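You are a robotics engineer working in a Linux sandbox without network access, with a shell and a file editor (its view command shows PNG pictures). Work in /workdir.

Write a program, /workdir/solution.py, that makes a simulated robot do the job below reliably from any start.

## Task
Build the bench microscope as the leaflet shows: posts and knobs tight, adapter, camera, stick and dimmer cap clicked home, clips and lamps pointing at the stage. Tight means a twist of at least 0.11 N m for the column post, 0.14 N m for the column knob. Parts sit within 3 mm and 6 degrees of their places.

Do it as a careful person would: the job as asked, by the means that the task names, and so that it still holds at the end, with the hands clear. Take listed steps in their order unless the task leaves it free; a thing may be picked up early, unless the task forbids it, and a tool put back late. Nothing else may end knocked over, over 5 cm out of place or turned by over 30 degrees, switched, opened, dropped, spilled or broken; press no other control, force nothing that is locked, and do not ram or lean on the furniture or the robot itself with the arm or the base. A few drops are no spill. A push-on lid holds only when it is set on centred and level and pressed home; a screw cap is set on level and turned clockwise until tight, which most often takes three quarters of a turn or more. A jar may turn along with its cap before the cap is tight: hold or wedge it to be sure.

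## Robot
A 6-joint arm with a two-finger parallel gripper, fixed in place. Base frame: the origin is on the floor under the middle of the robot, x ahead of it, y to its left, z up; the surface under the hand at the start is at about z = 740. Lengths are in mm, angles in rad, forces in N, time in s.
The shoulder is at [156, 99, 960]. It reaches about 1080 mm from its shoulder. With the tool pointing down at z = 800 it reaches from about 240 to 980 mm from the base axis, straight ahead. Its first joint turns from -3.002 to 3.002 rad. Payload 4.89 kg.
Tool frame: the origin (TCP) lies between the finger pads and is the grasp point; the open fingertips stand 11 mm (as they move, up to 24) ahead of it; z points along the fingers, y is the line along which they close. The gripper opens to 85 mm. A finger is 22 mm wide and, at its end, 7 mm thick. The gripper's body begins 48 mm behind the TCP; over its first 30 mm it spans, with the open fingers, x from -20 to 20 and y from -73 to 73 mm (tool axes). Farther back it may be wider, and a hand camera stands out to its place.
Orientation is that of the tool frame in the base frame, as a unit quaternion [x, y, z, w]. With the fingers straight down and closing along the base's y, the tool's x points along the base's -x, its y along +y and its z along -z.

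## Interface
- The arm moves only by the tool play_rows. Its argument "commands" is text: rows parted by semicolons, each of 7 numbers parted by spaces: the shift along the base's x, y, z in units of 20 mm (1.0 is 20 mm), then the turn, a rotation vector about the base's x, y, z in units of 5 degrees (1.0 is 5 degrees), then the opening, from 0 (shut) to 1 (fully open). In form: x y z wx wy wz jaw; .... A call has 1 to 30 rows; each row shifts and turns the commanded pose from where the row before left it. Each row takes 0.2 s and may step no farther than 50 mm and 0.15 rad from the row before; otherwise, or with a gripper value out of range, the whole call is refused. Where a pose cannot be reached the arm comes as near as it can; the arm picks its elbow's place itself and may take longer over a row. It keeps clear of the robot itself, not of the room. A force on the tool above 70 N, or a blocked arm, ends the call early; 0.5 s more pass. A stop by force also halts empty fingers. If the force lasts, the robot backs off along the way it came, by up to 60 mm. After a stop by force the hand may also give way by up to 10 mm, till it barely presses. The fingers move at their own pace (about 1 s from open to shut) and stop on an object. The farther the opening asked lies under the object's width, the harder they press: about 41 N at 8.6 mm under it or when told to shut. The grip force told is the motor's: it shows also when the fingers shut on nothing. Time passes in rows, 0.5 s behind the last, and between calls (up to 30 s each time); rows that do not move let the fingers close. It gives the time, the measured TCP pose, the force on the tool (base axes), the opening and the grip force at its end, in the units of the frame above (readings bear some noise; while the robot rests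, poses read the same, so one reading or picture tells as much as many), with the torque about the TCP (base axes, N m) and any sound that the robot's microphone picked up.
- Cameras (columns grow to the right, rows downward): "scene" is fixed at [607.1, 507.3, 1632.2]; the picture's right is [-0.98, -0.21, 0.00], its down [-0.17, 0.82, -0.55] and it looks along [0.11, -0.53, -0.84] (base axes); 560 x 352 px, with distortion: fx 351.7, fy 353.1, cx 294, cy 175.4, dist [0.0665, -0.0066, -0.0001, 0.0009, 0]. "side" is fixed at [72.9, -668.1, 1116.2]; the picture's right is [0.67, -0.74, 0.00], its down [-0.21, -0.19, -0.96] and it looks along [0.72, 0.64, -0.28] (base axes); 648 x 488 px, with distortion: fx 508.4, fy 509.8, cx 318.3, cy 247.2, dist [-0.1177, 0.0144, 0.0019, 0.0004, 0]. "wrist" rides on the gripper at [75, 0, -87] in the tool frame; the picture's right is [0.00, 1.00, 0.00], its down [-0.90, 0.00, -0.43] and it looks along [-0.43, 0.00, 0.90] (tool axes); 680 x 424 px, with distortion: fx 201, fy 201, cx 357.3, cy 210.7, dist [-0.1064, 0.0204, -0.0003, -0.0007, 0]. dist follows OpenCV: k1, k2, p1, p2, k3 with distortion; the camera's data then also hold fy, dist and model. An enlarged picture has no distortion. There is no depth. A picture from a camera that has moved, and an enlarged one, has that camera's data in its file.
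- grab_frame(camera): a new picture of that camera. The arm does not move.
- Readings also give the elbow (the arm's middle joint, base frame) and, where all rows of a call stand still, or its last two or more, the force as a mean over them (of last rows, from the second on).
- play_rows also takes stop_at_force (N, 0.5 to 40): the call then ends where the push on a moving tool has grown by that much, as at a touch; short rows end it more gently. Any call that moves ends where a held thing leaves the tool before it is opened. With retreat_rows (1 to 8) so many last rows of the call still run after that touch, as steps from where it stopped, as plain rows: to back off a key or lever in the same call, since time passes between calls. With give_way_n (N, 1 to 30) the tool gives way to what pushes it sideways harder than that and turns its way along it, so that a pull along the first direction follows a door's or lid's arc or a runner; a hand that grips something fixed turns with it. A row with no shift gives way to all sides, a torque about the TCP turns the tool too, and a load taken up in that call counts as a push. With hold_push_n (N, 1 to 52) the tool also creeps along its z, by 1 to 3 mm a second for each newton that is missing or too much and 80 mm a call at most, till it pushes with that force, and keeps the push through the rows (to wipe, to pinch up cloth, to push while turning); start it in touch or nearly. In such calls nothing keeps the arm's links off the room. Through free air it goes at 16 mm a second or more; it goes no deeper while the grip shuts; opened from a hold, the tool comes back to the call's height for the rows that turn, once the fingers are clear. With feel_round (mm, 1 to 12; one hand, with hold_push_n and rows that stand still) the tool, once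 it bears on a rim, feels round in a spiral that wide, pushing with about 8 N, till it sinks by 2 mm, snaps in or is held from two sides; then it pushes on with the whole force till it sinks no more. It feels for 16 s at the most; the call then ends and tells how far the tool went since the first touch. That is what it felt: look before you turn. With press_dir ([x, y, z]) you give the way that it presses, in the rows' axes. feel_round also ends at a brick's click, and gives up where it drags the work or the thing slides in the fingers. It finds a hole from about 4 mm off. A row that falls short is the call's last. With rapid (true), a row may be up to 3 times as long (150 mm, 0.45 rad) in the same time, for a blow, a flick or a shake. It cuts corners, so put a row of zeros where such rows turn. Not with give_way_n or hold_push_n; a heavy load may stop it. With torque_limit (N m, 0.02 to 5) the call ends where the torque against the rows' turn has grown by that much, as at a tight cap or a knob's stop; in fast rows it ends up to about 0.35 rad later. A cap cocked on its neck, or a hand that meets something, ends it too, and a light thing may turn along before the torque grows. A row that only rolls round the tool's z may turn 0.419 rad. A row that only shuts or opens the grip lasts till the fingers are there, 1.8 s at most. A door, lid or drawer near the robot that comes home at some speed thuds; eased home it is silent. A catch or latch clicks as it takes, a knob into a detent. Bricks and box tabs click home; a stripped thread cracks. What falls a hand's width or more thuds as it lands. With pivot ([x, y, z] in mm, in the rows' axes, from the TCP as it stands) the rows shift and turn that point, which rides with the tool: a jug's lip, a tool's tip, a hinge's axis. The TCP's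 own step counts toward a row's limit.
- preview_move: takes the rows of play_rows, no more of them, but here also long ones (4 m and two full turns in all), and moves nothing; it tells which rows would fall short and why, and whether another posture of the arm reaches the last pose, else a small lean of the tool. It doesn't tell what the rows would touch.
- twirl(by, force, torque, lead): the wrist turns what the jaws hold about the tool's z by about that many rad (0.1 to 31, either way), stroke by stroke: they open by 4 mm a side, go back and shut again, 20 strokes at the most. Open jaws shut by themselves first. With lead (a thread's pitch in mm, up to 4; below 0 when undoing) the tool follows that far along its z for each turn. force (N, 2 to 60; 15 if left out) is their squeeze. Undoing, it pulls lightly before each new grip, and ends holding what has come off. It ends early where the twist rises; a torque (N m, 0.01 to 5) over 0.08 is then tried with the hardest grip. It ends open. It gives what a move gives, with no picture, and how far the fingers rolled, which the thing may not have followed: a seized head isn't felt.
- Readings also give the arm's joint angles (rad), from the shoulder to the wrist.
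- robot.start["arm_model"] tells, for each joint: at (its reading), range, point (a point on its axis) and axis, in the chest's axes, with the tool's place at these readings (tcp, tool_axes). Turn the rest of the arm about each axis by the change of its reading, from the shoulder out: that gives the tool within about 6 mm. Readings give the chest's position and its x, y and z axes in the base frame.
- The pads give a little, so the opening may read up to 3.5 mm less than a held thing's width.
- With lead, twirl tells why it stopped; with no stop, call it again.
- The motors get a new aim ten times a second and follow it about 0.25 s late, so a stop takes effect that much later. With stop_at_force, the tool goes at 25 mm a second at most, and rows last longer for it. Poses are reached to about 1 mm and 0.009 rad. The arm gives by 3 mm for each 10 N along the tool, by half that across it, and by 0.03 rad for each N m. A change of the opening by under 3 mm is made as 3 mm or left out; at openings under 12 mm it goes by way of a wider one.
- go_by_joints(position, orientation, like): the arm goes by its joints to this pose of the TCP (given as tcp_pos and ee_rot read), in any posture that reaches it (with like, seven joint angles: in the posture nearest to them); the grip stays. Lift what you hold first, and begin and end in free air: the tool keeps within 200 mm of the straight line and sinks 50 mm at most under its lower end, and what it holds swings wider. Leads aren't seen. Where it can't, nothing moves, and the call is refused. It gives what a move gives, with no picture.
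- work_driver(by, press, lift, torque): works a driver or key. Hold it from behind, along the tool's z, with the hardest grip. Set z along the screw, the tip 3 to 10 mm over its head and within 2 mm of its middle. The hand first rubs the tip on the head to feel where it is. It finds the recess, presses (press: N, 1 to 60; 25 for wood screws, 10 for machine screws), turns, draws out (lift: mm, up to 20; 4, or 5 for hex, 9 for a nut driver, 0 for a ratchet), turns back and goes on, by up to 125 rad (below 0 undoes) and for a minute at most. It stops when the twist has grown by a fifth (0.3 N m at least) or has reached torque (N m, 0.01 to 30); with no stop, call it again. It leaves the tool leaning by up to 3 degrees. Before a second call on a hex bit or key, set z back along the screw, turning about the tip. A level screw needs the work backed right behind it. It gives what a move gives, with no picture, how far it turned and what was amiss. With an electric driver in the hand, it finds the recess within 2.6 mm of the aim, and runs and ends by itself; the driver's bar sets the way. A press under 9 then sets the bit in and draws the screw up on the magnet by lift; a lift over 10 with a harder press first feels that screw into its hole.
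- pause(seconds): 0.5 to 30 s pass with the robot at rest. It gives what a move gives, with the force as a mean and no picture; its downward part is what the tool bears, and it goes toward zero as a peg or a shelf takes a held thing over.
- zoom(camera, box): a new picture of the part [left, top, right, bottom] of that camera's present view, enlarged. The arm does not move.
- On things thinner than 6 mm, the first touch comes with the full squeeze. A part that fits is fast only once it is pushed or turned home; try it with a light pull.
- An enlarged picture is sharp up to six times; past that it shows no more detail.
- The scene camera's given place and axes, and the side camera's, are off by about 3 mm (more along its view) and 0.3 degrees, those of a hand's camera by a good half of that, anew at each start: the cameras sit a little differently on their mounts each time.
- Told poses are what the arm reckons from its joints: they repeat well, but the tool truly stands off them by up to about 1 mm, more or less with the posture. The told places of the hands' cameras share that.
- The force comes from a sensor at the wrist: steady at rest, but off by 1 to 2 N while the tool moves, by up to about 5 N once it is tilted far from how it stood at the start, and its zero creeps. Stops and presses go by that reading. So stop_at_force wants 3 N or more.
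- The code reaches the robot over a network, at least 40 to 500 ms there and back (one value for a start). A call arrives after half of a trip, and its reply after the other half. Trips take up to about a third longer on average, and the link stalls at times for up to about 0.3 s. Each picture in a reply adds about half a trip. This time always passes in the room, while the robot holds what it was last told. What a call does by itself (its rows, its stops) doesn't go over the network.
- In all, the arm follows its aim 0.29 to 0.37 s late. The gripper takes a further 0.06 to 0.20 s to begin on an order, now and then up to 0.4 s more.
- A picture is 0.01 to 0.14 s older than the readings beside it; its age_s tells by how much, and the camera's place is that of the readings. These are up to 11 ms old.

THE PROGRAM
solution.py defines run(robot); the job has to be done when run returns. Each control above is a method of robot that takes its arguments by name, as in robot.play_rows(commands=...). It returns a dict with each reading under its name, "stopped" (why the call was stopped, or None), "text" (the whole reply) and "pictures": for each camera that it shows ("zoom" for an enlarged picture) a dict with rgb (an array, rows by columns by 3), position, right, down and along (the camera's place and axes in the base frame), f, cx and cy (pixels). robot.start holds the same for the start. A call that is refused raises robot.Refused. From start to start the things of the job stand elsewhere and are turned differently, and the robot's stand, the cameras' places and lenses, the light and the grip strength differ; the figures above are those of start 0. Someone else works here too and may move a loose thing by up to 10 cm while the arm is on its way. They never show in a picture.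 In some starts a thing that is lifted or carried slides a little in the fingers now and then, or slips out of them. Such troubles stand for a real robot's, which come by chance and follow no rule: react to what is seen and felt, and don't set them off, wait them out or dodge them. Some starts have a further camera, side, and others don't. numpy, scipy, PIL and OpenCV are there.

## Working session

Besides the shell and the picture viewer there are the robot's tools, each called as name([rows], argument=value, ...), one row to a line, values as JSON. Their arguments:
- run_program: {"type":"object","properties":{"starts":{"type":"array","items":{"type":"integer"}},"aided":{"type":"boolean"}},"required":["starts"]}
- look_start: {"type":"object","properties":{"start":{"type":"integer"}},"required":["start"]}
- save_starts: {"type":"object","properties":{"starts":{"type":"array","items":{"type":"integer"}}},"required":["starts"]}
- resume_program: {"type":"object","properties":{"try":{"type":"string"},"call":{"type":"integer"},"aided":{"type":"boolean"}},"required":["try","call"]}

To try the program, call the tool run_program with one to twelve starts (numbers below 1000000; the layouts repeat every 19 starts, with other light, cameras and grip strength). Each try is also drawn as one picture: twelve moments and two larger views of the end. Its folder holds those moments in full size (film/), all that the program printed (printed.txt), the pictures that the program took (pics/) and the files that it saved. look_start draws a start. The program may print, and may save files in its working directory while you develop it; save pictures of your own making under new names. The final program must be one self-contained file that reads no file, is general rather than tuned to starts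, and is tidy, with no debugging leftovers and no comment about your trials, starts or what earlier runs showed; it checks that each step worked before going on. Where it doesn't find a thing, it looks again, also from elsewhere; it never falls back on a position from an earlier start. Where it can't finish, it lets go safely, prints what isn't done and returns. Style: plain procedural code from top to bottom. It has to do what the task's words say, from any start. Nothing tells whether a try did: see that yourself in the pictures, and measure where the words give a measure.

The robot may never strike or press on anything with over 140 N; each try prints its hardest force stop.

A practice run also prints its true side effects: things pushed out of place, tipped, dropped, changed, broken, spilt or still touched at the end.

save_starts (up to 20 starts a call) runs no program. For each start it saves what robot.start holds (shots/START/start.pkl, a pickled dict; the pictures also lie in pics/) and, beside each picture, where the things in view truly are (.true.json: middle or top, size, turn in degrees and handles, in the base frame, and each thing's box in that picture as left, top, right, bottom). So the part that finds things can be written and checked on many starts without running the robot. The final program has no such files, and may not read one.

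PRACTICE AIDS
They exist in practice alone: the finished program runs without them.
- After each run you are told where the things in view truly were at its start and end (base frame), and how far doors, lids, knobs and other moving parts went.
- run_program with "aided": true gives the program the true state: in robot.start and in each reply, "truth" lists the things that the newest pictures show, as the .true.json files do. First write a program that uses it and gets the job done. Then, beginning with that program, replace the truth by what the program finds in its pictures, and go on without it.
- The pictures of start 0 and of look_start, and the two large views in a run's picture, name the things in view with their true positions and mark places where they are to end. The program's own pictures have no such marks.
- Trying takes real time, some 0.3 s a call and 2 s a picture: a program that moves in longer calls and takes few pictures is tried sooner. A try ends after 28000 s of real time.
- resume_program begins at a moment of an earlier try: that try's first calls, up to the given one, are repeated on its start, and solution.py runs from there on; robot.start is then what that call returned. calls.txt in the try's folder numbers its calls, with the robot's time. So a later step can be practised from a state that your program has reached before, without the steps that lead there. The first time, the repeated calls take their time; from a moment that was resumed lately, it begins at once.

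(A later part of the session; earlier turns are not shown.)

```bash
cd /workdir/dev; cat 40_arm.py 45_room.py 50_move.py
```

```text
# ---------------------------------------------------------------- the arm

def read_arm(start):
    """Link lengths and joint ranges of the six-joint arm."""
    model = start['arm_model']
    points = np.array(model['point'])[[0, 1, 3, 4, 5, 6]] + start['chest position']
    tcp = np.array(model['tcp']) + start['chest position']
    across, along = np.array(model['axis'][1]), np.array(model['axis'][6])
    flat = np.eye(3) - np.outer(across, across)
    forward = -np.array(model['axis'][5])
    return Record(origin=vec(*points[0, :2], points[1, 2]), side=(points[4] - points[0]) @ across,
                  upper=np.linalg.norm(flat @ (points[2] - points[1])),
                  fore=np.linalg.norm(flat @ (points[3] - points[2])),
                  wrist=(points[5] - points[4]) @ forward, hand=(tcp - points[4]) @ along,
                  ranges=np.array(model['range'])[[0, 1, 3, 4, 5, 6]])


def joints_for(arm, tools):
    """Joint angles for tool poses, elbow up, and whether they are comfortably within reach."""
    centre = tools[..., :3, 3] - arm.hand * tools[..., :3, 2] - arm.origin
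    span = np.maximum(np.linalg.norm(centre[..., :2], axis=-1), arm.side + 1)
    pan = np.arctan2(centre[..., 1], centre[..., 0]) - np.arcsin(arm.side / span)
    rest = turn(Z, -np.degrees(pan)) @ tools[..., :3, :3] @ DOWN
    pitch = np.arctan2(rest[..., 0, 2], rest[..., 2, 2])
    swing = np.arcsin(np.clip(rest[..., 1, 2], -1, 1))
    roll = -np.arctan2(rest[..., 1, 0], rest[..., 1, 1])
    out = np.sqrt(span ** 2 - arm.side ** 2) - arm.wrist * np.cos(pitch)
    up = centre[..., 2] + arm.wrist * np.sin(pitch)
    elbow = np.arccos(np.clip((out ** 2 + up ** 2 - arm.upper ** 2 - arm.fore ** 2) / (2 * arm.upper * arm.fore), -1, 1))
    lift = np.arctan2(out, up) - np.arctan2(arm.fore * np.sin(elbow), arm.upper + arm.fore * np.cos(elbow))
    joints = np.stack([pan, lift, elbow, lift + elbow - pitch, swing + math.pi / 2, roll], -1)
    in_range = np.all((joints > arm.ranges[:, 0] + 0.1) & (joints < arm.ranges[:, 1] - 0.1), -1)
    off_stand = (out * np.cos(pan) > 200) | ((out > 190) & (up > 0))
    return joints, in_range & off_stand & (elbow > 0.3) & (np.abs(swing) < 0.97) & (np.abs(pitch) < 1.3)


def arm_points(arm, joints):
    """Elbow, both wrist joints, the wrist's centre and the tool's pose."""
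    pan, lift, elbow, bend, swing, roll = np.degrees(np.moveaxis(joints, -1, 0))
    plane = turn(Z, pan)
    wrist = plane @ turn(Y, lift + elbow - bend)
    rotation = wrist @ turn(X, 90 - swing) @ DOWN @ turn(Z, roll)
    a = arm.origin + arm.upper * (plane @ turn(Y, lift))[..., 2]
    b = a + arm.fore * (plane @ turn(Y, lift + elbow))[..., 2]
    c = b + arm.side * plane[..., 1]
    d = c + arm.wrist * wrist[..., 0]
    return a, b, c, d, pose(d + arm.hand * rotation[..., 2], rotation)


# ---------------------------------------------------------------- the room that the hand needs

# The hand always comes and goes straight down and up, so maps of heights (1 mm cells) tell where it fits.
MAP_HALF = vec(420, 620)
MARGINS, MARGIN_COSTS = (1, 3, 7, 14), vec(1.5, 0.6, 0.25)
LINK_SKIN = 62 * directions(120)[60:]


def map_cells(job, points):
    cell = (points[..., :2] - job.map_middle + MAP_HALF).clip(0, 2 * MAP_HALF - 1).astype(int)
    return cell[..., 0] * int(2 * MAP_HALF[1]) + cell[..., 1]


def map_points(job, spacing):
    """The middles of the map's cells, if these were some mm wide."""
    points = grid(vec(*job.map_middle, 0), *(MAP_HALF - spacing / 2), spacing)
    return points.reshape(*(2 * MAP_HALF / spacing).astype(int), 3)


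def heap(job, heights, points):
    np.maximum.at(heights.reshape(-1), map_cells(job, points), points[:, 2])


def room(job, but=None):
    """For each cell of the map, the height of what is within each margin of it; one thing may be left out."""
    things = [thing for thing in job.things if thing is not but]
    key = [thing.pose.tobytes() for thing in things]
    if job.room is None or job.room.key != key or job.room.floor is not job.floor:
        heights, layers = job.floor.copy(), []
        heap(job, heights, np.vstack([np.zeros((0, 3))] + [apply(thing.pose, thing.kind.points) for thing in things]))
        for margin in range(1, MARGINS[-1] + 1):
            heights = cv2.dilate(heights, cv2.getStructuringElement(cv2.MORPH_RECT if margin % 2 else cv2.MORPH_CROSS, (3, 3)))
            if margin in MARGINS:
                layers.append(heights.ravel())
        job.room = Record(key=key, floor=job.floor, layers=np.stack(layers, 1))
    return job.room.layers


def clutter_heights(job, views):
    """Heights of all that is not a known part: ground, and what no view shows to be empty above it."""
    for view in views:
        prepare(view, job.things)
        view.covered = cv2.dilate(view.covered, np.ones((3, 3), np.uint8))
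    bare = job.colours[[STUFFS.index('mat'), STUFFS.index('table')]].max(0) > 0.2
    columns = map_points(job, 4)
    rise = np.zeros(columns.shape[:2], np.float32)
    columns[..., 2] = ground(job, columns)
    growing = np.flatnonzero(np.ones(rise.shape))
    for level in range(4, 200, 4):
        points = columns.reshape(-1, 3)[growing] + level * Z
        empty, filled, framed = np.zeros((3, len(points)))
        for view in views:
            pixels = project(view, points)[0]
            index = cells(view, *pixels.T)
            free, plain = view.covered.take(index) == 0, bare[view.colours.take(index)]
            empty += free & plain
            filled += free & ~plain
            framed += in_picture(view, pixels)
        rise.ravel()[growing[((filled >= 2) | (framed < 2)) & (empty <= 0.2 * filled)]] = level + 2
        growing = growing[rise.ravel()[growing] > level - 10]
    # No view tells the height of what is broad. Cloth and paper rise gently, and the floor does not rise at all.
    taken = cv2.morphologyEx((rise > 0).astype(np.uint8), cv2.MORPH_CLOSE, np.ones((4, 4)))
    broad = cv2.morphologyEx(taken, cv2.MORPH_OPEN, cv2.getStructuringElement(cv2.MORPH_ELLIPSE, (17, 17)))
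    slope = 22 + 2.2 * cv2.distanceTransform(taken, cv2.DIST_L2, 3)
    rise = np.where(cv2.dilate(broad, np.ones((9, 9))) > 0, np.minimum(rise, np.minimum(slope, 70)), rise)
    from_mat = columns - job.slabs[0].pose[:3, 3]
    rise[from_mat[..., 0] < np.where(broad, -155, -193)] = 0
    # The leaflet stands behind the mat and leans back; its paper is too like the table to be told by colour.
    rise = np.maximum(rise, 1.3 * (from_mat[..., 0] - 226) * (from_mat[..., 1] > -215))
    return (ground(job, map_points(job, 1)) + np.kron(rise, np.ones((4, 4)))).astype(np.float32)


@functools.lru_cache(64)
def hand_points(width, sparse=False):
    """Points all over the hand at an opening; the farther from the fingertips, the more room they claim."""
    random, points = np.random.default_rng(0), []
    for body in gripper(width):
        spacing, extra = (2, 0) if body.middle[2] > -22 else (4, 2) if body.middle[2] > -80 else (9, 6)
        rows = [body.corners] + [edge_samples(body, spacing * (4 if sparse else 1), random)[:, :3]]
        rows += [] if sparse else [skin_samples(body, 2 * spacing, random)[:, :3]]
        points.append(np.vstack(rows) + extra * unit(np.vstack(rows) - body.middle))
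    return np.vstack(points)


def link_points(job, tools):
    """Points on the undersides of the forearm and the wrist joints."""
    elbow, *wrist = arm_points(job.arm, joints_for(job.arm, tools)[0])[:4]
    middles = np.stack([*wrist, 0.75 * wrist[0] + 0.25 * elbow, (wrist[1] + wrist[2]) / 2], -2)
    return (middles[..., None, :] + LINK_SKIN).reshape(*tools.shape[:-2], -1, 3)


def headroom(job, layers, points):
    """How far sets of points are above the map, at each margin."""
    return np.min(points[..., 2:] - layers[map_cells(job, points)], -2)


def crowding(job, layers, points):
    """What it costs that sets of points come near to things; infinite if they would touch."""
    gaps = headroom(job, layers, points)
    cost = 2 / np.maximum(gaps[..., 0], 0.8) + (gaps[..., 1:] < 0.8) @ MARGIN_COSTS
    return np.where(gaps[..., 0] > 0.8, cost, np.inf)


def free_spots(job, layers, count, radius):
    """Places on mat or base plate that are far from everything and easy to reach: rows of x, y, z and a cost."""
    points = map_points(job, 4)
    points[..., 2] = ground(job, points)
    level = (np.abs(layers[map_cells(job, points), 1] - points[..., 2]) < 1) & (points[..., 2] > job.table)
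    spare = 4 * cv2.distanceTransform(level.astype(np.uint8), cv2.DIST_L2, 3) - radius
    costs = 8 / np.maximum(spare + 6, 1) + np.maximum(-spare, 0) + np.abs(np.linalg.norm(points[..., :2], axis=-1) - 660) / 600
    costs[~level] = np.inf
    spots = []
    while len(spots) < count and (not spots or costs.min() < spots[0][3] + 2):
        spots.append(np.r_[points.reshape(-1, 3)[costs.argmin()], costs.min()])
        costs[np.linalg.norm(points - spots[-1][:3], axis=-1) < 45] = np.inf
    return np.array(spots) - (0, 0, 0, spots[0][3])


# ---------------------------------------------------------------- moving

TALLEST = 125


class Mishap(Exception):
    """A step did not go as planned."""


def note(job, reply):
    job.tool = pose(reply['tcp_pos'], Rotation.from_quat(reply['ee_rot']).as_matrix())
    job.width, job.force = reply['gripper_width'], np.array(reply['ft_force'], float)
    job.clicked = job.clicked or 'snap' in str(reply.get('heard'))
    return reply['stopped']


def play(job, path, **options):
    """Runs through poses, one to a row; returns why it stopped, or None."""
    for first in range(0, len(path), 30):
        poses = np.array([job.aim, *path[first:first + 30]])
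        turns = Rotation.from_matrix(poses[1:, :3, :3] @ np.swapaxes(poses[:-1, :3, :3], 1, 2)).as_rotvec()
        rows = np.column_stack([np.diff(poses[:, :3, 3], axis=0) / 20, np.degrees(turns) / 5, np.full(len(turns), job.jaw / 85)])
        stopped = note(job, job.robot.play_rows(commands='; '.join(' '.join(f'{v:.4f}' for v in row) for row in rows), **options))
        astray = np.linalg.norm(job.tool[:3, 3] - poses[-1, :3, 3]) > 8 and 'hold_push_n' not in options
        job.aim = job.tool if stopped or astray or 'hold_push_n' in options else poses[-1]
        if job.held and (job.width < 1.5 < job.held.pinch.width - 1 or 'left the tool' in str(stopped)):
            name, job.held, job.stale = job.held.kind.name, None, True
            raise Mishap(f'the {name} slipped out of the fingers')
        if stopped or astray:
            return stopped or 'the arm fell short'
    return None


def line(start, end, step, turn_step=0.14):
    """Poses from start to end in even steps."""
    shift, spin = end[:3, 3] - start[:3, 3], Rotation.from_matrix(end[:3, :3] @ start[:3, :3].T).as_rotvec()
    count = max(1, math.ceil(max(np.linalg.norm(shift) / step, np.linalg.norm(spin) / turn_step)))
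    share = np.arange(1, count + 1)[:, None] / count
    return pose(start[:3, 3] + share * shift, Rotation.from_rotvec(share * spin).as_matrix() @ start[:3, :3])


def route(job, start, end):
    """Poses along an easy swing of the joints, with a gentle start and stop."""
    first, last = joints_for(job.arm, np.array([start, end]))[0]
    for count in range(2, 120):
        pace = np.minimum(np.minimum(np.arange(1, count + 1), np.arange(count, 0, -1)), 3)
        share = np.r_[0, np.cumsum(pace)][:, None] / pace.sum()
        path = arm_points(job.arm, first + share * (last - first))[-1]
        path[:, :3, 3] += (1 - share) * (start[:3, 3] - path[0, :3, 3]) + share * (end[:3, 3] - path[-1, :3, 3])
        path[:, 2, 3] = start[2, 3] + share[:, 0] * (end[2, 3] - start[2, 3])
        turns = Rotation.from_matrix(path[1:, :3, :3] @ np.swapaxes(path[:-1, :3, :3], 1, 2)).magnitude()
        if turns.max() < 0.145 and np.linalg.norm(np.diff(path[:, :3, 3], axis=0), axis=1).max() < 48:
            break
    return path


def lift_needed(job, tools, jaw, tallest=TALLEST):
    """How much higher the tool would have to be to pass over everything, and over the tallest part wherever it is."""
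    points = [apply(tools, hand_points(round(job.width), True)), link_points(job, tools)]
    points.append(apply(tools @ job.held.grip, job.held.kind.points[::4]) - 3 * Z if job.held else apply(tools, hand_points(jaw, True)))
    points = np.concatenate(points, -2)
    return np.maximum(15 - headroom(job, room(job), points)[..., -1], job.table + tallest - points[..., 2].min(-1))


def raised(job, tool, level):
    """The pose lifted to a level, and drawn in as far as the arm's reach asks."""
    tool = shifted(tool, max(level - tool[2, 3], 0) * Z)
    tools = shifted(tool, -np.outer(np.arange(0, 120, 5), unit(tool[:3, 3] * (1, 1, 0))))
    return tools[np.argmax(joints_for(job.arm, tools)[1])]


def travel(job, target, jaw=85):
    """Goes to a pose: up as far as needed, across and down. An empty hand opens to jaw on the way."""
    path = route(job, job.aim, target)
    path = np.vstack([path[:1]] + [line(a, b, 14, 0.08) for a, b in zip(path, path[1:])])
    lift = lift_needed(job, path, jaw)
    level = np.max((path[:, 2, 3] + lift)[lift > 3], initial=0)
    start, end = raised(job, job.aim, level), raised(job, target, level)
    if start[2, 3] > job.aim[2, 3] + 1:
        go(job, line(job.aim, start, 25))
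    job.jaw = job.jaw if job.held else jaw
    down = [end] + [*line(end, target, 25)] * int(end[2, 3] > target[2, 3] + 1)
    go(job, [*route(job, job.aim, end)[1:], *down, target])


def go(job, path):
    stopped = play(job, path)
    if stopped:
        raise Mishap(stopped)


def hover(job, tool, jaw=85):
    """Goes to high over a pose."""
    travel(job, raised(job, tool, tool[2, 3] + max(lift_needed(job, tool, jaw), 30)), jaw)


def steer(job, tool, *heights):
    """Comes down over a pose by stages, each taking out the error that the last has left; tells whether the way was free."""
    for stage, height in enumerate(heights):
        job.aim = shifted(job.tool, (tool - job.tool)[:3, 3] * (1, 1, 0) * 0.4 * (stage > 0))
        if play(job, line(job.aim, shifted(tool, min(height, job.aim[2, 3] - tool[2, 3]) * Z), 4.5, 0.03), stop_at_force=4.5):
            return False
    return True


def come_down(job, tool, height):
    """Comes down from hovering, well in line before anything is near; tells whether the way was free."""
    clear = max(lift_needed(job, tool, round(job.jaw), 0), height + 8)
    if np.linalg.norm(job.tool[:2, 3] - tool[:2, 3]) > 6:
        go(job, line(job.aim, shifted(tool, max(clear, lift_needed(job, tool, round(job.jaw))) * Z), 10, 0.06))
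    return steer(job, tool, clear, clear - 8, *[height] * int(clear > height + 9))


def lower(job, tool, *stages):
    """Goes straight down until it touches; each stage is a height over the pose and the mm per row till there."""
    for height, pace in stages:
        drop = job.aim[2, 3] - tool[2, 3] - height
        if drop > 0.3 and play(job, line(job.aim, shifted(job.aim, -drop * Z), pace), stop_at_force=4.5):
            break
    return job.tool[2, 3] - tool[2, 3]


def set_jaw(job, opening):
    job.jaw = opening
    play(job, [job.aim])


def rise(job):
    """Goes straight up until the hand is clear of everything; lets go of what turns out to be held fast."""
    start = job.aim
    if job.held and all(play(job, shifted(start, np.outer([1, 2.5, 4, 5.5, 8, 12, 16], Z)), stop_at_force=force) for force in (8, 11)):
        play(job, [start])
        name = job.held.kind.name
        release(job, start @ job.held.grip, min(job.width + 10, 85))
        raise Mishap(f'the {name} does not come free')
    go(job, line(job.aim, raised(job, job.aim, job.aim[2, 3] + max(lift_needed(job, job.aim, round(job.jaw)), 5)), 20))
```

```bash
cd /workdir/dev; cat 55_look.py 60_grasp.py
```

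```text
# ---------------------------------------------------------------- looking

VIEW_WAYS = np.vstack([turn(Z, np.arange(0, 360, 45)) @ turn(Y, 32) @ Z, turn(Y, -5) @ Z])


def picture(job, target, times):
    """An enlarged view, from the wrist camera, of what is around a point."""
    lens, size = job.lens, vec(*job.lens['rgb'].shape[1::-1])
    matrix = np.array([[lens['f'], 0, lens['cx']], [0, lens['fy'], lens['cy']], [0, 0, 1]])
    seen = apply(inverse(job.tool @ job.mount), target[None])
    pixel = cv2.projectPoints(seen, np.zeros(3), np.zeros(3), matrix, np.array(lens['dist'], float))[0].ravel()
    half = size / 2 / times
    pixel = pixel.clip(half, size - half)
    box = [int(v) for v in (*(pixel - half), *(pixel + half))]
    return view_of(job, job.robot.zoom(camera='wrist', box=box)['pictures']['zoom'])


def picture_of(job, target, radius):
    distance = np.linalg.norm(apply(job.tool, job.mount[:3, 3]) - target)
    return picture(job, target, np.clip(distance / (radius + 12), 1.5, 5.5))


def view_pose(job, target, way, distance, yaw=0):
    """A free pose, within reach, from which the camera sees the target from about the given way; or None."""
    for back in range(0, 300, 30):
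        eyes = target + np.outer(distance + np.arange(0, 200, 20), way) - back * unit(target * (1, 1, 0))
        rays = (target - eyes) @ turn(Z, yaw)
        ahead = np.degrees(np.arctan2(rays[:, 0], -rays[:, 2]))
        for pitch in (ahead - ahead.clip(2, 12), ahead + 6):
            rotations = turn(Z, yaw) @ turn(Y, -pitch) @ DOWN
            tools = pose(eyes - rotations @ job.mount[:3, 3], rotations)
            tools = tools[joints_for(job.arm, tools)[1]]
            tools = tools[lift_needed(job, tools, 85) < 0] if len(tools) else tools
            if len(tools):
                return tools[0]
    return None


def close_views(job, thing, count):
    """Pictures of a thing from nearby, from different sides on which little is in the way."""
    target, marks = middle_of(thing), apply(thing.pose, spread(thing.kind.skin[:, :3], 40))
    near = [other for other in job.things if other is not thing and np.linalg.norm(middle_of(other) - target) < 200]
    tools = [view_pose(job, target, way, 165 + thing.kind.radius) for way in VIEW_WAYS]
    tools = np.array([tool for tool in tools if tool is not None]).reshape(-1, 4, 4)
    eyes, merit, views = apply(tools, job.mount[:3, 3]), np.ones(len(tools)), []
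    for k, eye in enumerate(eyes):
        covered = [hidden(other.kind.solids, apply(inverse(other.pose), marks), apply(inverse(other.pose), eye)) for other in near]
        breadth = np.maximum(frontality(thing.kind, apply(inverse(thing.pose), eye)), 0).mean()
        merit[k] = (1.2 - np.mean(np.any(covered, 0))) * math.sqrt(breadth) * 600 / (100 + np.linalg.norm(eye - target))
    for _ in range(min(count, len(tools))):
        k = np.argmax(merit - np.linalg.norm(tools[:, :3, 3] - job.tool[:3, 3], axis=1) / 2000 + job.random.uniform(0, 0.05, len(merit)))
        travel(job, tools[k])
        views.append(picture_of(job, target, 1.15 * thing.kind.radius))
        merit = merit * np.minimum(angle_between(eyes - target, eyes[k] - target) / 42, 1)
    return views


def guess_mat_colour(view):
    """The colour that is common in a picture, along with the table's colour as it goes with it."""
    pixels = np.log(view.image[::6, ::6].reshape(-1, 3) + 1.0)
    trials = spread(pixels[pixels.min(1) > 4], 300)
    counts = []
    for wanted in (trials, np.minimum(trials + np.log(1.38 * vec(*COLOURS['table'][0][0])), math.log(256))):
        miss = pixels - wanted[:, None]
        counts.append(np.sum((np.ptp(miss, axis=2) < 0.07) & (np.abs(miss.mean(2)) < 0.15), 1))
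    return np.exp(trials[np.argmax(np.minimum(*counts))])


def find_base(job):
    """Looks over the bench from high up, from one place after another, for the base plate."""
    for x, y in ((680, -40), (680, 220), (680, -300), (520, -40), (820, -40)):
        target = vec(x, y, job.table)
        tool = view_pose(job, target, turn(Y, -10) @ Z, 460)
        if tool is None:
            continue
        travel(job, tool)
        view = picture(job, target, 1.4)
        job.colours = colour_table(guess_mat_colour(view))
        base = search(job, job.kinds['base'], (target, 200, 260), [view], [])
        if base and base.belief > 0.25:
            base.pose = pose(middle_of(base) * (1, 1, 0) + (job.table + BASE_OVER_TABLE) * Z, turn(Z, heading(base.pose[:3, 0])))
            return base
    raise Mishap('the base plate is nowhere to be seen')


def calibrate(job, views):
    """Fits the base plate, whichever way round it is, and the camera's seat on the hand together."""
    fits = [refine(job, job.base.kind, job.base.pose @ pose(rotation=turn(Z, yaw)), views, [], (8, 6, 4, 3, 2, 1.2, 0.8, 0.6),
                   calibrate=True) for yaw in (0, 90, 180, 270)]
    fit = max(fits, key=lambda fit: fit.edges)
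    if fit.edges < 0.5:
        raise Mishap('the base plate is not seen clearly')
    job.mount_error = job.mount_error @ fit.mount_change
    for view in views:
        view.pose = view.told @ job.mount_error
    job.base.pose = pose(fit.pose[:3, 3], turn(Z, heading(fit.pose[:3, 0])))
    job.table = job.base.pose[2, 3] - BASE_OVER_TABLE


def sweep(job):
    """Pictures of the whole bench, row by row."""
    views, offset = [], job.random.uniform(-30, 30, 3) * bool(job.views)
    for row, x in enumerate((-170, -80, 10, 100, 190)):
        for y in np.arange(-380 + 45 * (row % 2), 440, 180)[::(-1) ** row]:
            target = apply(job.base.pose, vec(x, y, -BASE_OVER_MAT) + offset)
            tool = view_pose(job, target, turn(Y, -8) @ Z, 315)
            if tool is not None:
                travel(job, tool)
                views.append(picture(job, target, 2.2))
    return views


def learn_bench(job):
    """Finds the base plate and the mat, and learns the camera's seat and the colours."""
    job.base = find_base(job)
    views = []
    for yaw, lean in ((-100, 15), (0, 38), (0, -12), (100, 15)):
        tool = view_pose(job, job.base.pose[:3, 3], turn(Z, yaw) @ turn(Y, -lean) @ Z, 250, yaw)
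        if tool is not None:
            travel(job, tool)
            views.append(picture(job, job.base.pose[:3, 3], 2))
    calibrate(job, views)
    job.views = sweep(job)
    calibrate(job, views + job.views)
    job.map_middle, job.things = job.base.pose[:2, 3], [job.base]
    around = apply(job.base.pose, grid(-BASE_OVER_MAT * Z, 130, 300, 8))
    pixels = [view.image[tuple(project(view, around[in_sight(view, around, job.things)])[0].astype(int).T[::-1])] for view in job.views]
    job.colours = colour_table(np.median(np.vstack(pixels), 0))
    mat, flat = job.kinds['mat'], vec(20, 20, 0.01, 0.01, 0.01, 3)
    starts = job.base.pose @ pose(grid(-BASE_OVER_MAT * Z, 30, 30, 30))
    fits = [refine(job, mat, start, job.views, job.things, (20, 12, 8, 4, 2, 1), flat) for start in starts]
    job.slabs = [max(fits, key=lambda fit: fit.edges), job.base]
    beside = shifted(job.slabs[0].pose, (BASE_OVER_MAT - BASE_OVER_TABLE) * Z)
    job.kit = refine(job, job.kinds['cleaning kit'], beside, job.views, [], (8, 5, 3, 2), vec(8, 8, 0.01, 0.01, 0.01, 1))


def take_stock(job, first=None):
    """Finds all that lies loose in the sweep's pictures, beginning with one kind, and maps the rest.

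    What is missing or doubtful after a first round is sought again, harder, with the other things known.
    """
    before, fixed = job.things, [job.base, job.kit] + [step.part for step in job.steps if step.done]
    job.things, patch = list(fixed), (job.base.pose[:3, 3] + 45 * X, 235, 460)
    for effort in (1, 4):
        for kind in sorted(list(job.kinds.values())[3:], key=lambda kind: kind is not first):
            hints = [thing.pose for thing in before if thing.kind is kind]
            job.things = [thing for thing in job.things if thing in fixed or thing.kind is not kind or thing.belief > 0.5]
            for _ in range(kind.count - len(things_of(job, kind.name))):
                fit = search(job, kind, patch, job.views, job.things, hints, effort)
                if fit is None or fit.belief < (0.2 if kind.grips else 0.35):
                    break
                job.things.append(fit)
                if kind.name == 'stage plate' and abs(middle_of(fit)[2] - job.slabs[0].pose[2, 3] - 12) < 3:
                    under = pose(middle_of(fit) - 12 * Z, turn(Z, heading(fit.pose[:3, 0])))
                    job.things.append(Record(kind=job.kinds['stand'], pose=under, belief=1))
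        before = job.things
    if job.holders is None:
        job.holders = np.vstack([np.zeros((0, 3))] + [holder_points(job, thing) for thing in job.things
                                                      if thing.kind.holder and abs(thing.pose[2, 2]) > 0.995])
    job.floor = clutter_heights(job, job.views)
    heap(job, job.floor, job.holders)


def holder_points(job, thing):
    foot = pose((*middle_of(thing)[:2], job.slabs[0].pose[2, 3]), turn(Z, heading(thing.pose[:3, 0])))
    return apply(foot, thing.kind.holder.points)


def follow_base(job):
    """If the sweep's pictures show that the base plate has been moved, moves all that is built on it along."""
    built, old = [job.base] + [step.part for step in job.steps if step.done], job.base.pose
    stays = refine(job, job.base.kind, old, job.views, built[1:], (1, 0.8), vec(0.5, 0.5, 0.01, 0.01, 0.01, 0.3))
    if stays.edges > 0.45:
        return
    job.slabs.pop()
    found = search(job, job.base.kind, (old[:3, 3], 120, 120), job.views, []) or stays
    job.slabs.append(job.base)
    yaw = heading(old[:3, 0]) + wrapped(heading(found.pose[:3, 0]) - heading(old[:3, 0]), 90)
    fit = refine(job, job.base.kind, pose((*middle_of(found)[:2], old[2, 3]), turn(Z, yaw)), job.views, [], (6, 4, 3, 2, 1.2, 0.8),
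                 vec(10, 10, 0.01, 0.01, 0.01, 10))
    if fit.edges > stays.edges + 0.1:
        for thing in built:
            thing.pose = fit.pose @ inverse(old) @ thing.pose


def survey(job, first):
    job.views, job.stale = sweep(job), False
    follow_base(job)
    take_stock(job, first)


def things_of(job, name):
    return [thing for thing in job.things if thing.kind.name == name]


def others_than(job, thing):
    return [other for other in job.things if other is not thing]


def squared_up(job, fit, views, others):
    """The fit of a part that seems to stand upright, made exactly so if the views agree."""
    if fit.kind.reversible and fit.pose[2, 2] < -0.5:
        fit.pose = fit.pose @ pose(2 * fit.kind.middle, turn(X, 180))
    if angle_between(fit.pose[:3, 2], Z) > 4:
        return fit.pose
    place = nudged(fit.pose, 0, rotation_onto(fit.pose[:3, 2], Z), fit.kind.key.middle)
    upright = refine(job, fit.kind, place, views, others, (1.5, 1, 0.7, 0.5), vec(1, 1, 1, 0.01, 0.01, 2))
    return upright.pose if upright.edges > 0.9 * fit.edges else fit.pose


def inspect(job, thing, count=3):
    """Looks closely at a part and corrects its pose; tells whether it is there."""
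    others = others_than(job, thing)
    for count in (count, 3):
        views = close_views(job, thing, count)
        fit = search(job, thing.kind, (apply(thing.pose, thing.kind.key.middle), 25, 25), views, others, [thing.pose])
        if fit is None or fit.belief < 0.22:
            return False
        moved = np.linalg.norm(middle_of(fit) - middle_of(thing))
        thing.pose, thing.belief = squared_up(job, fit, views, others), fit.belief
        if moved < 12 and fit.belief > 0.38:
            break
    return fit.belief > 0.3


def locate(job, step, wanted):
    """A part for the step, freshly seen: one that has fallen on the base plate, else the wanted one if it gave no trouble."""
    def preference(thing):
        trouble = sum(np.linalg.norm(failed[:3, 3] - middle_of(thing)) < thing.kind.radius + 20 for failed in job.failures)
        on_base = ground(job, middle_of(thing)[None])[0] > job.base.pose[2, 3] - 1
        return engaged(job, step, thing.pose), 4 * on_base - trouble, thing is wanted, thing.belief

    for _ in range(4):
        if job.stale:
            survey(job, step.kind)
        used = [other.part for other in job.steps if other.done]
        loose = [thing for thing in job.things if thing.kind is step.kind and thing not in used]
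        if loose:
            thing = max(loose, key=preference)
            if inspect(job, thing, 2 if engaged(job, step, thing.pose) else 3):
                return thing
            job.mirages.append(thing)
        job.stale = True
    return None


# ---------------------------------------------------------------- planning grasps

FAIR_GRASP = 14


def holds_of(kind):
    """Each way in which the hand can stand to one of the part's grips; lean 0 is from straight above."""
    holds = []
    for number, grip in enumerate(kind.grips):
        for side, closing in enumerate(grip.axes):
            for lean in np.arange(0, 360, 7.5 if kind.radius < 30 and kind.period else 15):
                along = turn(closing, lean) @ (X if closing[2] else -Z)
                holds.append(Record(grip=grip, lean=lean, key=(number, lean, side if kind.period else 0),
                                    pose=pose(grip.touch.mean(0), np.stack([np.cross(closing, along), closing, along], 1))))
    return holds


def pad_gap(x, z):
    """How far points are outside the outline of a finger whose tip is at z = 0."""
    return np.maximum(np.maximum(np.abs(x) - 11, z), 0.7 * (np.abs(x) - 8 + z))


def pinches(kind, hold):
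    """Offsets of the hand within a hold at which the pads bear on the part, and how poor each grip is."""
    if hold.key not in kind.pinches:
        back, width = inverse(hold.pose), hold.grip.width
        touch, body = apply(back, hold.grip.touch[::1 + 2 * (len(hold.grip.touch) > 300)]), apply(back, kind.points)
        reach, first, last = touch[:, 0].max() + 9, touch[:, 2].min(), touch[:, 2].max()
        xs = np.arange(-9, 10) * max(1.25, reach / 9)
        zs = np.arange(first + 3, min(last + 14, first + 60), max(1.25, (last - first) / 30))
        x, z = (values.reshape(-1, 1) for values in np.meshgrid(xs, zs))
        depth = -pad_gap(touch[:, 0] - x, touch[:, 2] - z)
        bears = (depth > 1) & (z - touch[:, 2] < 36)
        share = bears / np.maximum(bears.sum(1, keepdims=True), 1)
        centre = share @ touch
        extent = np.sqrt(np.maximum(share @ np.sum(touch ** 2, 1) - np.sum(centre ** 2, 1), 0))
        proud = body[np.abs(body[:, 1]) > width / 2 + 0.7]
        proud = spread(proud, min(len(proud), 400))
        gap = np.min(pad_gap(proud[:, 0] - x, proud[:, 2] - z), axis=1, initial=20)
        to_palm = np.min(np.where(np.abs(body[::6, 0] - x) < 22, body[::6, 2] - z + fingertip(width) + 47, 99), axis=1)
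        cost = (6 / (extent + 1) + 9 / (np.maximum(depth.max(1), 0) + 1) + 2 / np.maximum(gap, 1) + hold.grip.risk
                + np.linalg.norm(apply(back, kind.weight) - centre, axis=1) / 50
                + np.abs(centre[:, 0] - x[:, 0]) / 12 + np.maximum(z[:, 0] - centre[:, 2] - 15, 0) / 6)
        good = (bears.sum(1) >= 4) & (gap > 1) & (to_palm > 6)
        kind.pinches[hold.key] = np.hstack([x, 0 * x, z - fingertip(width)])[good], cost[good]
    return kind.pinches[hold.key]


def awkwardness(job, tools):
    """What it costs to have the tool at these poses; infinite where it leans too far or is out of reach."""
    tilt, slant = angle_between(tools[..., :3, 2], -Z), np.degrees(np.arcsin(np.abs(tools[..., 2, 1]).clip(0, 1)))
    cost = np.full(tilt.shape, np.inf)
    likely = (tilt < 62) & (slant < 33) & (tools[..., 2, :3] @ vec(96, 0, -83) > 0)
    if likely.any():
        joints, reached = joints_for(job.arm, tools[likely])
        reached &= joints_for(job.arm, shifted(tools[likely], 70 * Z))[1]
        cost[likely] = np.where(reached, (tilt[likely] / 45) ** 2 + (slant[likely] / 18) ** 2 + 0.12 * np.abs(joints[:, 5]), np.inf)
    failures = sum((np.linalg.norm(tools[..., :3, 3] - failed[:3, 3], axis=-1) < 35)
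                   & (np.sum(tools[..., :3, :3] * failed[:3, :3], (-1, -2)) > 2.85) for failed in job.failures)
    blocked = sum((np.linalg.norm(tools[..., :3, 3] - apply(failed, 20 * Z), axis=-1) < 12)
                  & (np.abs(tools[..., :3, 1] @ failed[:3, 1]) > 0.9) for failed in job.failures)
    return cost + 3.0 * failures ** 2 + 1.5 * blocked ** 2


def blindness(job, kind, hold):
    """What it costs that a held part would hide its own foot from the wrist camera."""
    foot = spread(kind.points[kind.points[:, 2] < 2 * kind.middle[2] * 0.35], 40)
    eye = apply(hold.pose, job.mount[:3, 3] - 15 * Z)
    return 2.5 * max(1 - np.mean(~hidden(kind.solids, foot, eye)) / 0.25, 0)


def fit_hand(job, layers, kind, place, grasp, width, twirls=False):
    """The cost and the opening at which the hand can come down round a part, or leave it; else None."""
    tools = place @ grasp @ pose(rotation=turn(Z, np.arange(0, 360, 30 if twirls else 360)))
    if not joints_for(job.arm, tools[0])[1] or headroom(job, layers, link_points(job, tools[0]))[-1] < 0:
        return None
    for gap, penalty in ((5, 0), (3, 0.7), (9, 0.5), (18, 1))[:1 if twirls else 4]:
        opening = min(round(width + 2 * gap), 85)
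        cost = crowding(job, layers, apply(tools, np.vstack([hand_points(opening), hand_points(round(width))]))).max()
        if cost < np.inf and not hidden(kind.solids, apply(grasp, hand_points(opening)), apply(inverse(place), 1e6 * Z), 1).any():
            return cost + penalty, opening
    return None


def crowding_table(job, layers, kind, places, costs, grasps, width, spent):
    """What it costs, at each of a part's places, to have the hand at each of some grasps that differ by shifts.

    spent is what each grasp has cost so far; places that cannot compete are left at infinity.
    """
    table, hand = np.full((len(places), len(grasps)), np.inf), hand_points(round(width + 6), True)
    for k in np.argsort(costs)[:70]:
        if costs[k] + spent.min() >= np.min(table + spent) + 1:
            break
        points, origins = hand @ (places[k] @ grasps[0])[:3, :3].T, apply(places[k], grasps[:, :3, 3])
        lowest = points[np.argsort(points[:, 2])[:12]]
        live = np.flatnonzero(np.isfinite(spent) & (headroom(job, layers, origins[:, None] + lowest)[:, 0] > 0.8))
        live = live[np.argsort(spent[live])[:150]]
        if len(live) and headroom(job, layers, link_points(job, places[k] @ grasps[live[0]]))[-1] > 0:
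            table[k, live] = costs[k] + crowding(job, layers, origins[live, None] + points)
    return table


def plan_move(job, thing, places, targets, step=None, upright_only=False):
    """The best grasp with which to take a part from one of some places to one of some targets, or None."""
    kind, layers = thing.kind, room(job, thing)
    holds = [hold for hold in holds_of(kind) if hold.lean == 0 or not upright_only]
    frames, costs = np.array([hold.pose for hold in holds]), np.full((2, 1, len(holds)), np.inf).tolist()
    usable = np.arange(len(holds))
    for end in sorted((0, 1), key=lambda end: len((places, targets)[end].poses)):
        choice, costs[end] = (places, targets)[end], np.full((len((places, targets)[end].poses), len(holds)), np.inf)
        costs[end][:, usable] = choice.costs[:, None] + awkwardness(job, choice.poses[:, None] @ frames[usable])
        usable = np.flatnonzero(np.isfinite(costs[end]).any(0))
    screws = bool(step and step.twist)
    costs[0] += [3 * (screws and hold.lean != 0) for hold in holds]
    if step and step.swivels:
        costs[0][:, usable] += [blindness(job, kind, holds[k]) for k in usable]
    bounds, best, tried = costs[0].min(0) + costs[1].min(0), None, set()
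    for k in np.argsort(bounds):
        hold, limit = holds[k], best.cost if best else np.inf
        if bounds[k] + 2 >= limit or len(tried) > (60 if best else 400):
            break
        offsets, pinching = pinches(kind, hold)
        grasps, twirls = hold.pose @ pose(offsets), screws and hold.lean == 0
        spent, tables = np.where(twirls & (np.abs(offsets[:, 0]) > 0.1), np.inf, pinching), []
        for choice, cost in zip((places, targets), costs):
            if np.any(spent + (bounds[k] if not tables else cost[:, k].min()) < limit):
                tried.add(k)
                tables.append(crowding_table(job, layers, kind, choice.poses, cost[:, k], grasps, hold.grip.width, spent))
                spent = spent + tables[-1].min(0)
        for _ in range(12 * (len(tables) == 2)):
            totals = pinching + tables[0].min(0) + tables[1].min(0)
            i = np.argmin(totals)
            if totals[i] >= limit:
                break
            a, b = tables[0][:, i].argmin(), tables[1][:, i].argmin()
            taking = fit_hand(job, layers, kind, places.poses[a], grasps[i], hold.grip.width)
            leaving = taking and fit_hand(job, layers, kind, targets.poses[b], grasps[i], hold.grip.width, twirls)
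            if not leaving:
                tables[bool(taking)][b if taking else a, i] = np.inf
                continue
            total = pinching[i] + costs[0][a, k] + costs[1][b, k] + taking[0] + leaving[0]
            if total < limit:
                best = Record(cost=total, place=places.poses[a], target=targets.poses[b], grasp=grasps[i], hold=hold,
                              opening=taking[1], release=leaving[1], onward=50)
            break
    return best


def plan_detour(job, step, thing):
    """A move to a free spot, if possible to one from which the part is easy to take into its place; or None."""
    spots, plans = waiting_poses(job, thing), []
    for _ in range(8):
        onward = plan_move(job, thing, spots, goal_poses(job, step), step)
        if onward is None:
            break
        plan = plan_move(job, thing, choice_of(levelled(thing.kind, thing.pose)), spun(thing.kind, choice_of(onward.place)))
        if plan:
            plan.onward = onward.cost
            plans.append(plan)
            if plan.cost < max(FAIR_GRASP, onward.cost):
                break
        alike = (spots.poses[:, :3, 2] @ onward.place[:3, 2] > 0.9) & (spots.poses[:, 2, :3] @ onward.place[2, :3] > 0.9)
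        spots.costs = np.where(alike, np.inf, spots.costs)
    if not plans:
        plans = [plan_move(job, thing, choice_of(levelled(thing.kind, thing.pose)), spun(thing.kind, waiting_poses(job, thing, 2)))]
    return min(plans, key=lambda plan: plan and plan.cost + plan.onward)


def levelled(kind, place):
    """A part's pose; a round one is turned about its axis until its y is level."""
    axis = place[:3, 2]
    if kind.period:
        return place
    level = unit(np.cross(axis, Z)) if abs(axis[2]) < 0.995 else unit(np.cross(axis, X))
    return pose(place[:3, 3], np.stack([np.cross(level, axis), level, axis], 1))


def choice_of(poses, costs=0.0):
    """Poses to choose from, each at a cost."""
    poses = np.reshape(poses, (-1, 4, 4))
    return Record(poses=poses, costs=np.zeros(len(poses)) + costs)


def spun(kind, choice):
    """A choice of poses, widened by every turn of a round part about its axis."""
    spins = pose(rotation=turn(Z, np.arange(0, 360, 360 if kind.period else 15)))
    return choice_of(choice.poses[:, None] @ spins, np.repeat(choice.costs, len(spins)))


def goal_poses(job, step):
    """The poses at which a part may go into its place; one that swivels can be turned later."""
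    kind = step.kind
    yaws = np.arange(0, 360, 15 if step.swivels else kind.period or 15)
    poses = goal_of(job, step) @ pose(rotation=turn(Z, yaws))
    if kind.reversible:
        poses, yaws = np.vstack([poses, poses @ pose(2 * kind.middle, turn(X, 180))]), np.tile(yaws, 2)
    return choice_of(poses, 3.0 * step.swivels * (yaws > 0))


def waiting_poses(job, thing, count=7):
    """Poses on free spots at which a part can wait to be taken anew."""
    kind = thing.kind
    downs = [down for down in kind.rests if abs(down[2]) < 0.5][:2]
    if np.ptp(kind.corners[kind.corners[:, 2] < 0.1, :2], axis=0).min() > 0.32 * kind.weight[2]:
        downs.append(-Z)
    rotations = np.array([levelled(kind, pose(rotation=rotation))[:3, :3] for down in downs for rotation in resting(kind, down, 20)])
    places = -(rotations @ kind.middle) * (1, 1, 0) - np.outer((kind.corners @ rotations[:, 2].T).min(0), Z)
    spots = free_spots(job, room(job, thing), count, kind.radius)
    return choice_of(pose(spots[:, None, :3] + places, rotations), (spots[:, 3:] + angle_between(rotations[:, :, 2], Z) / 60).ravel())
```

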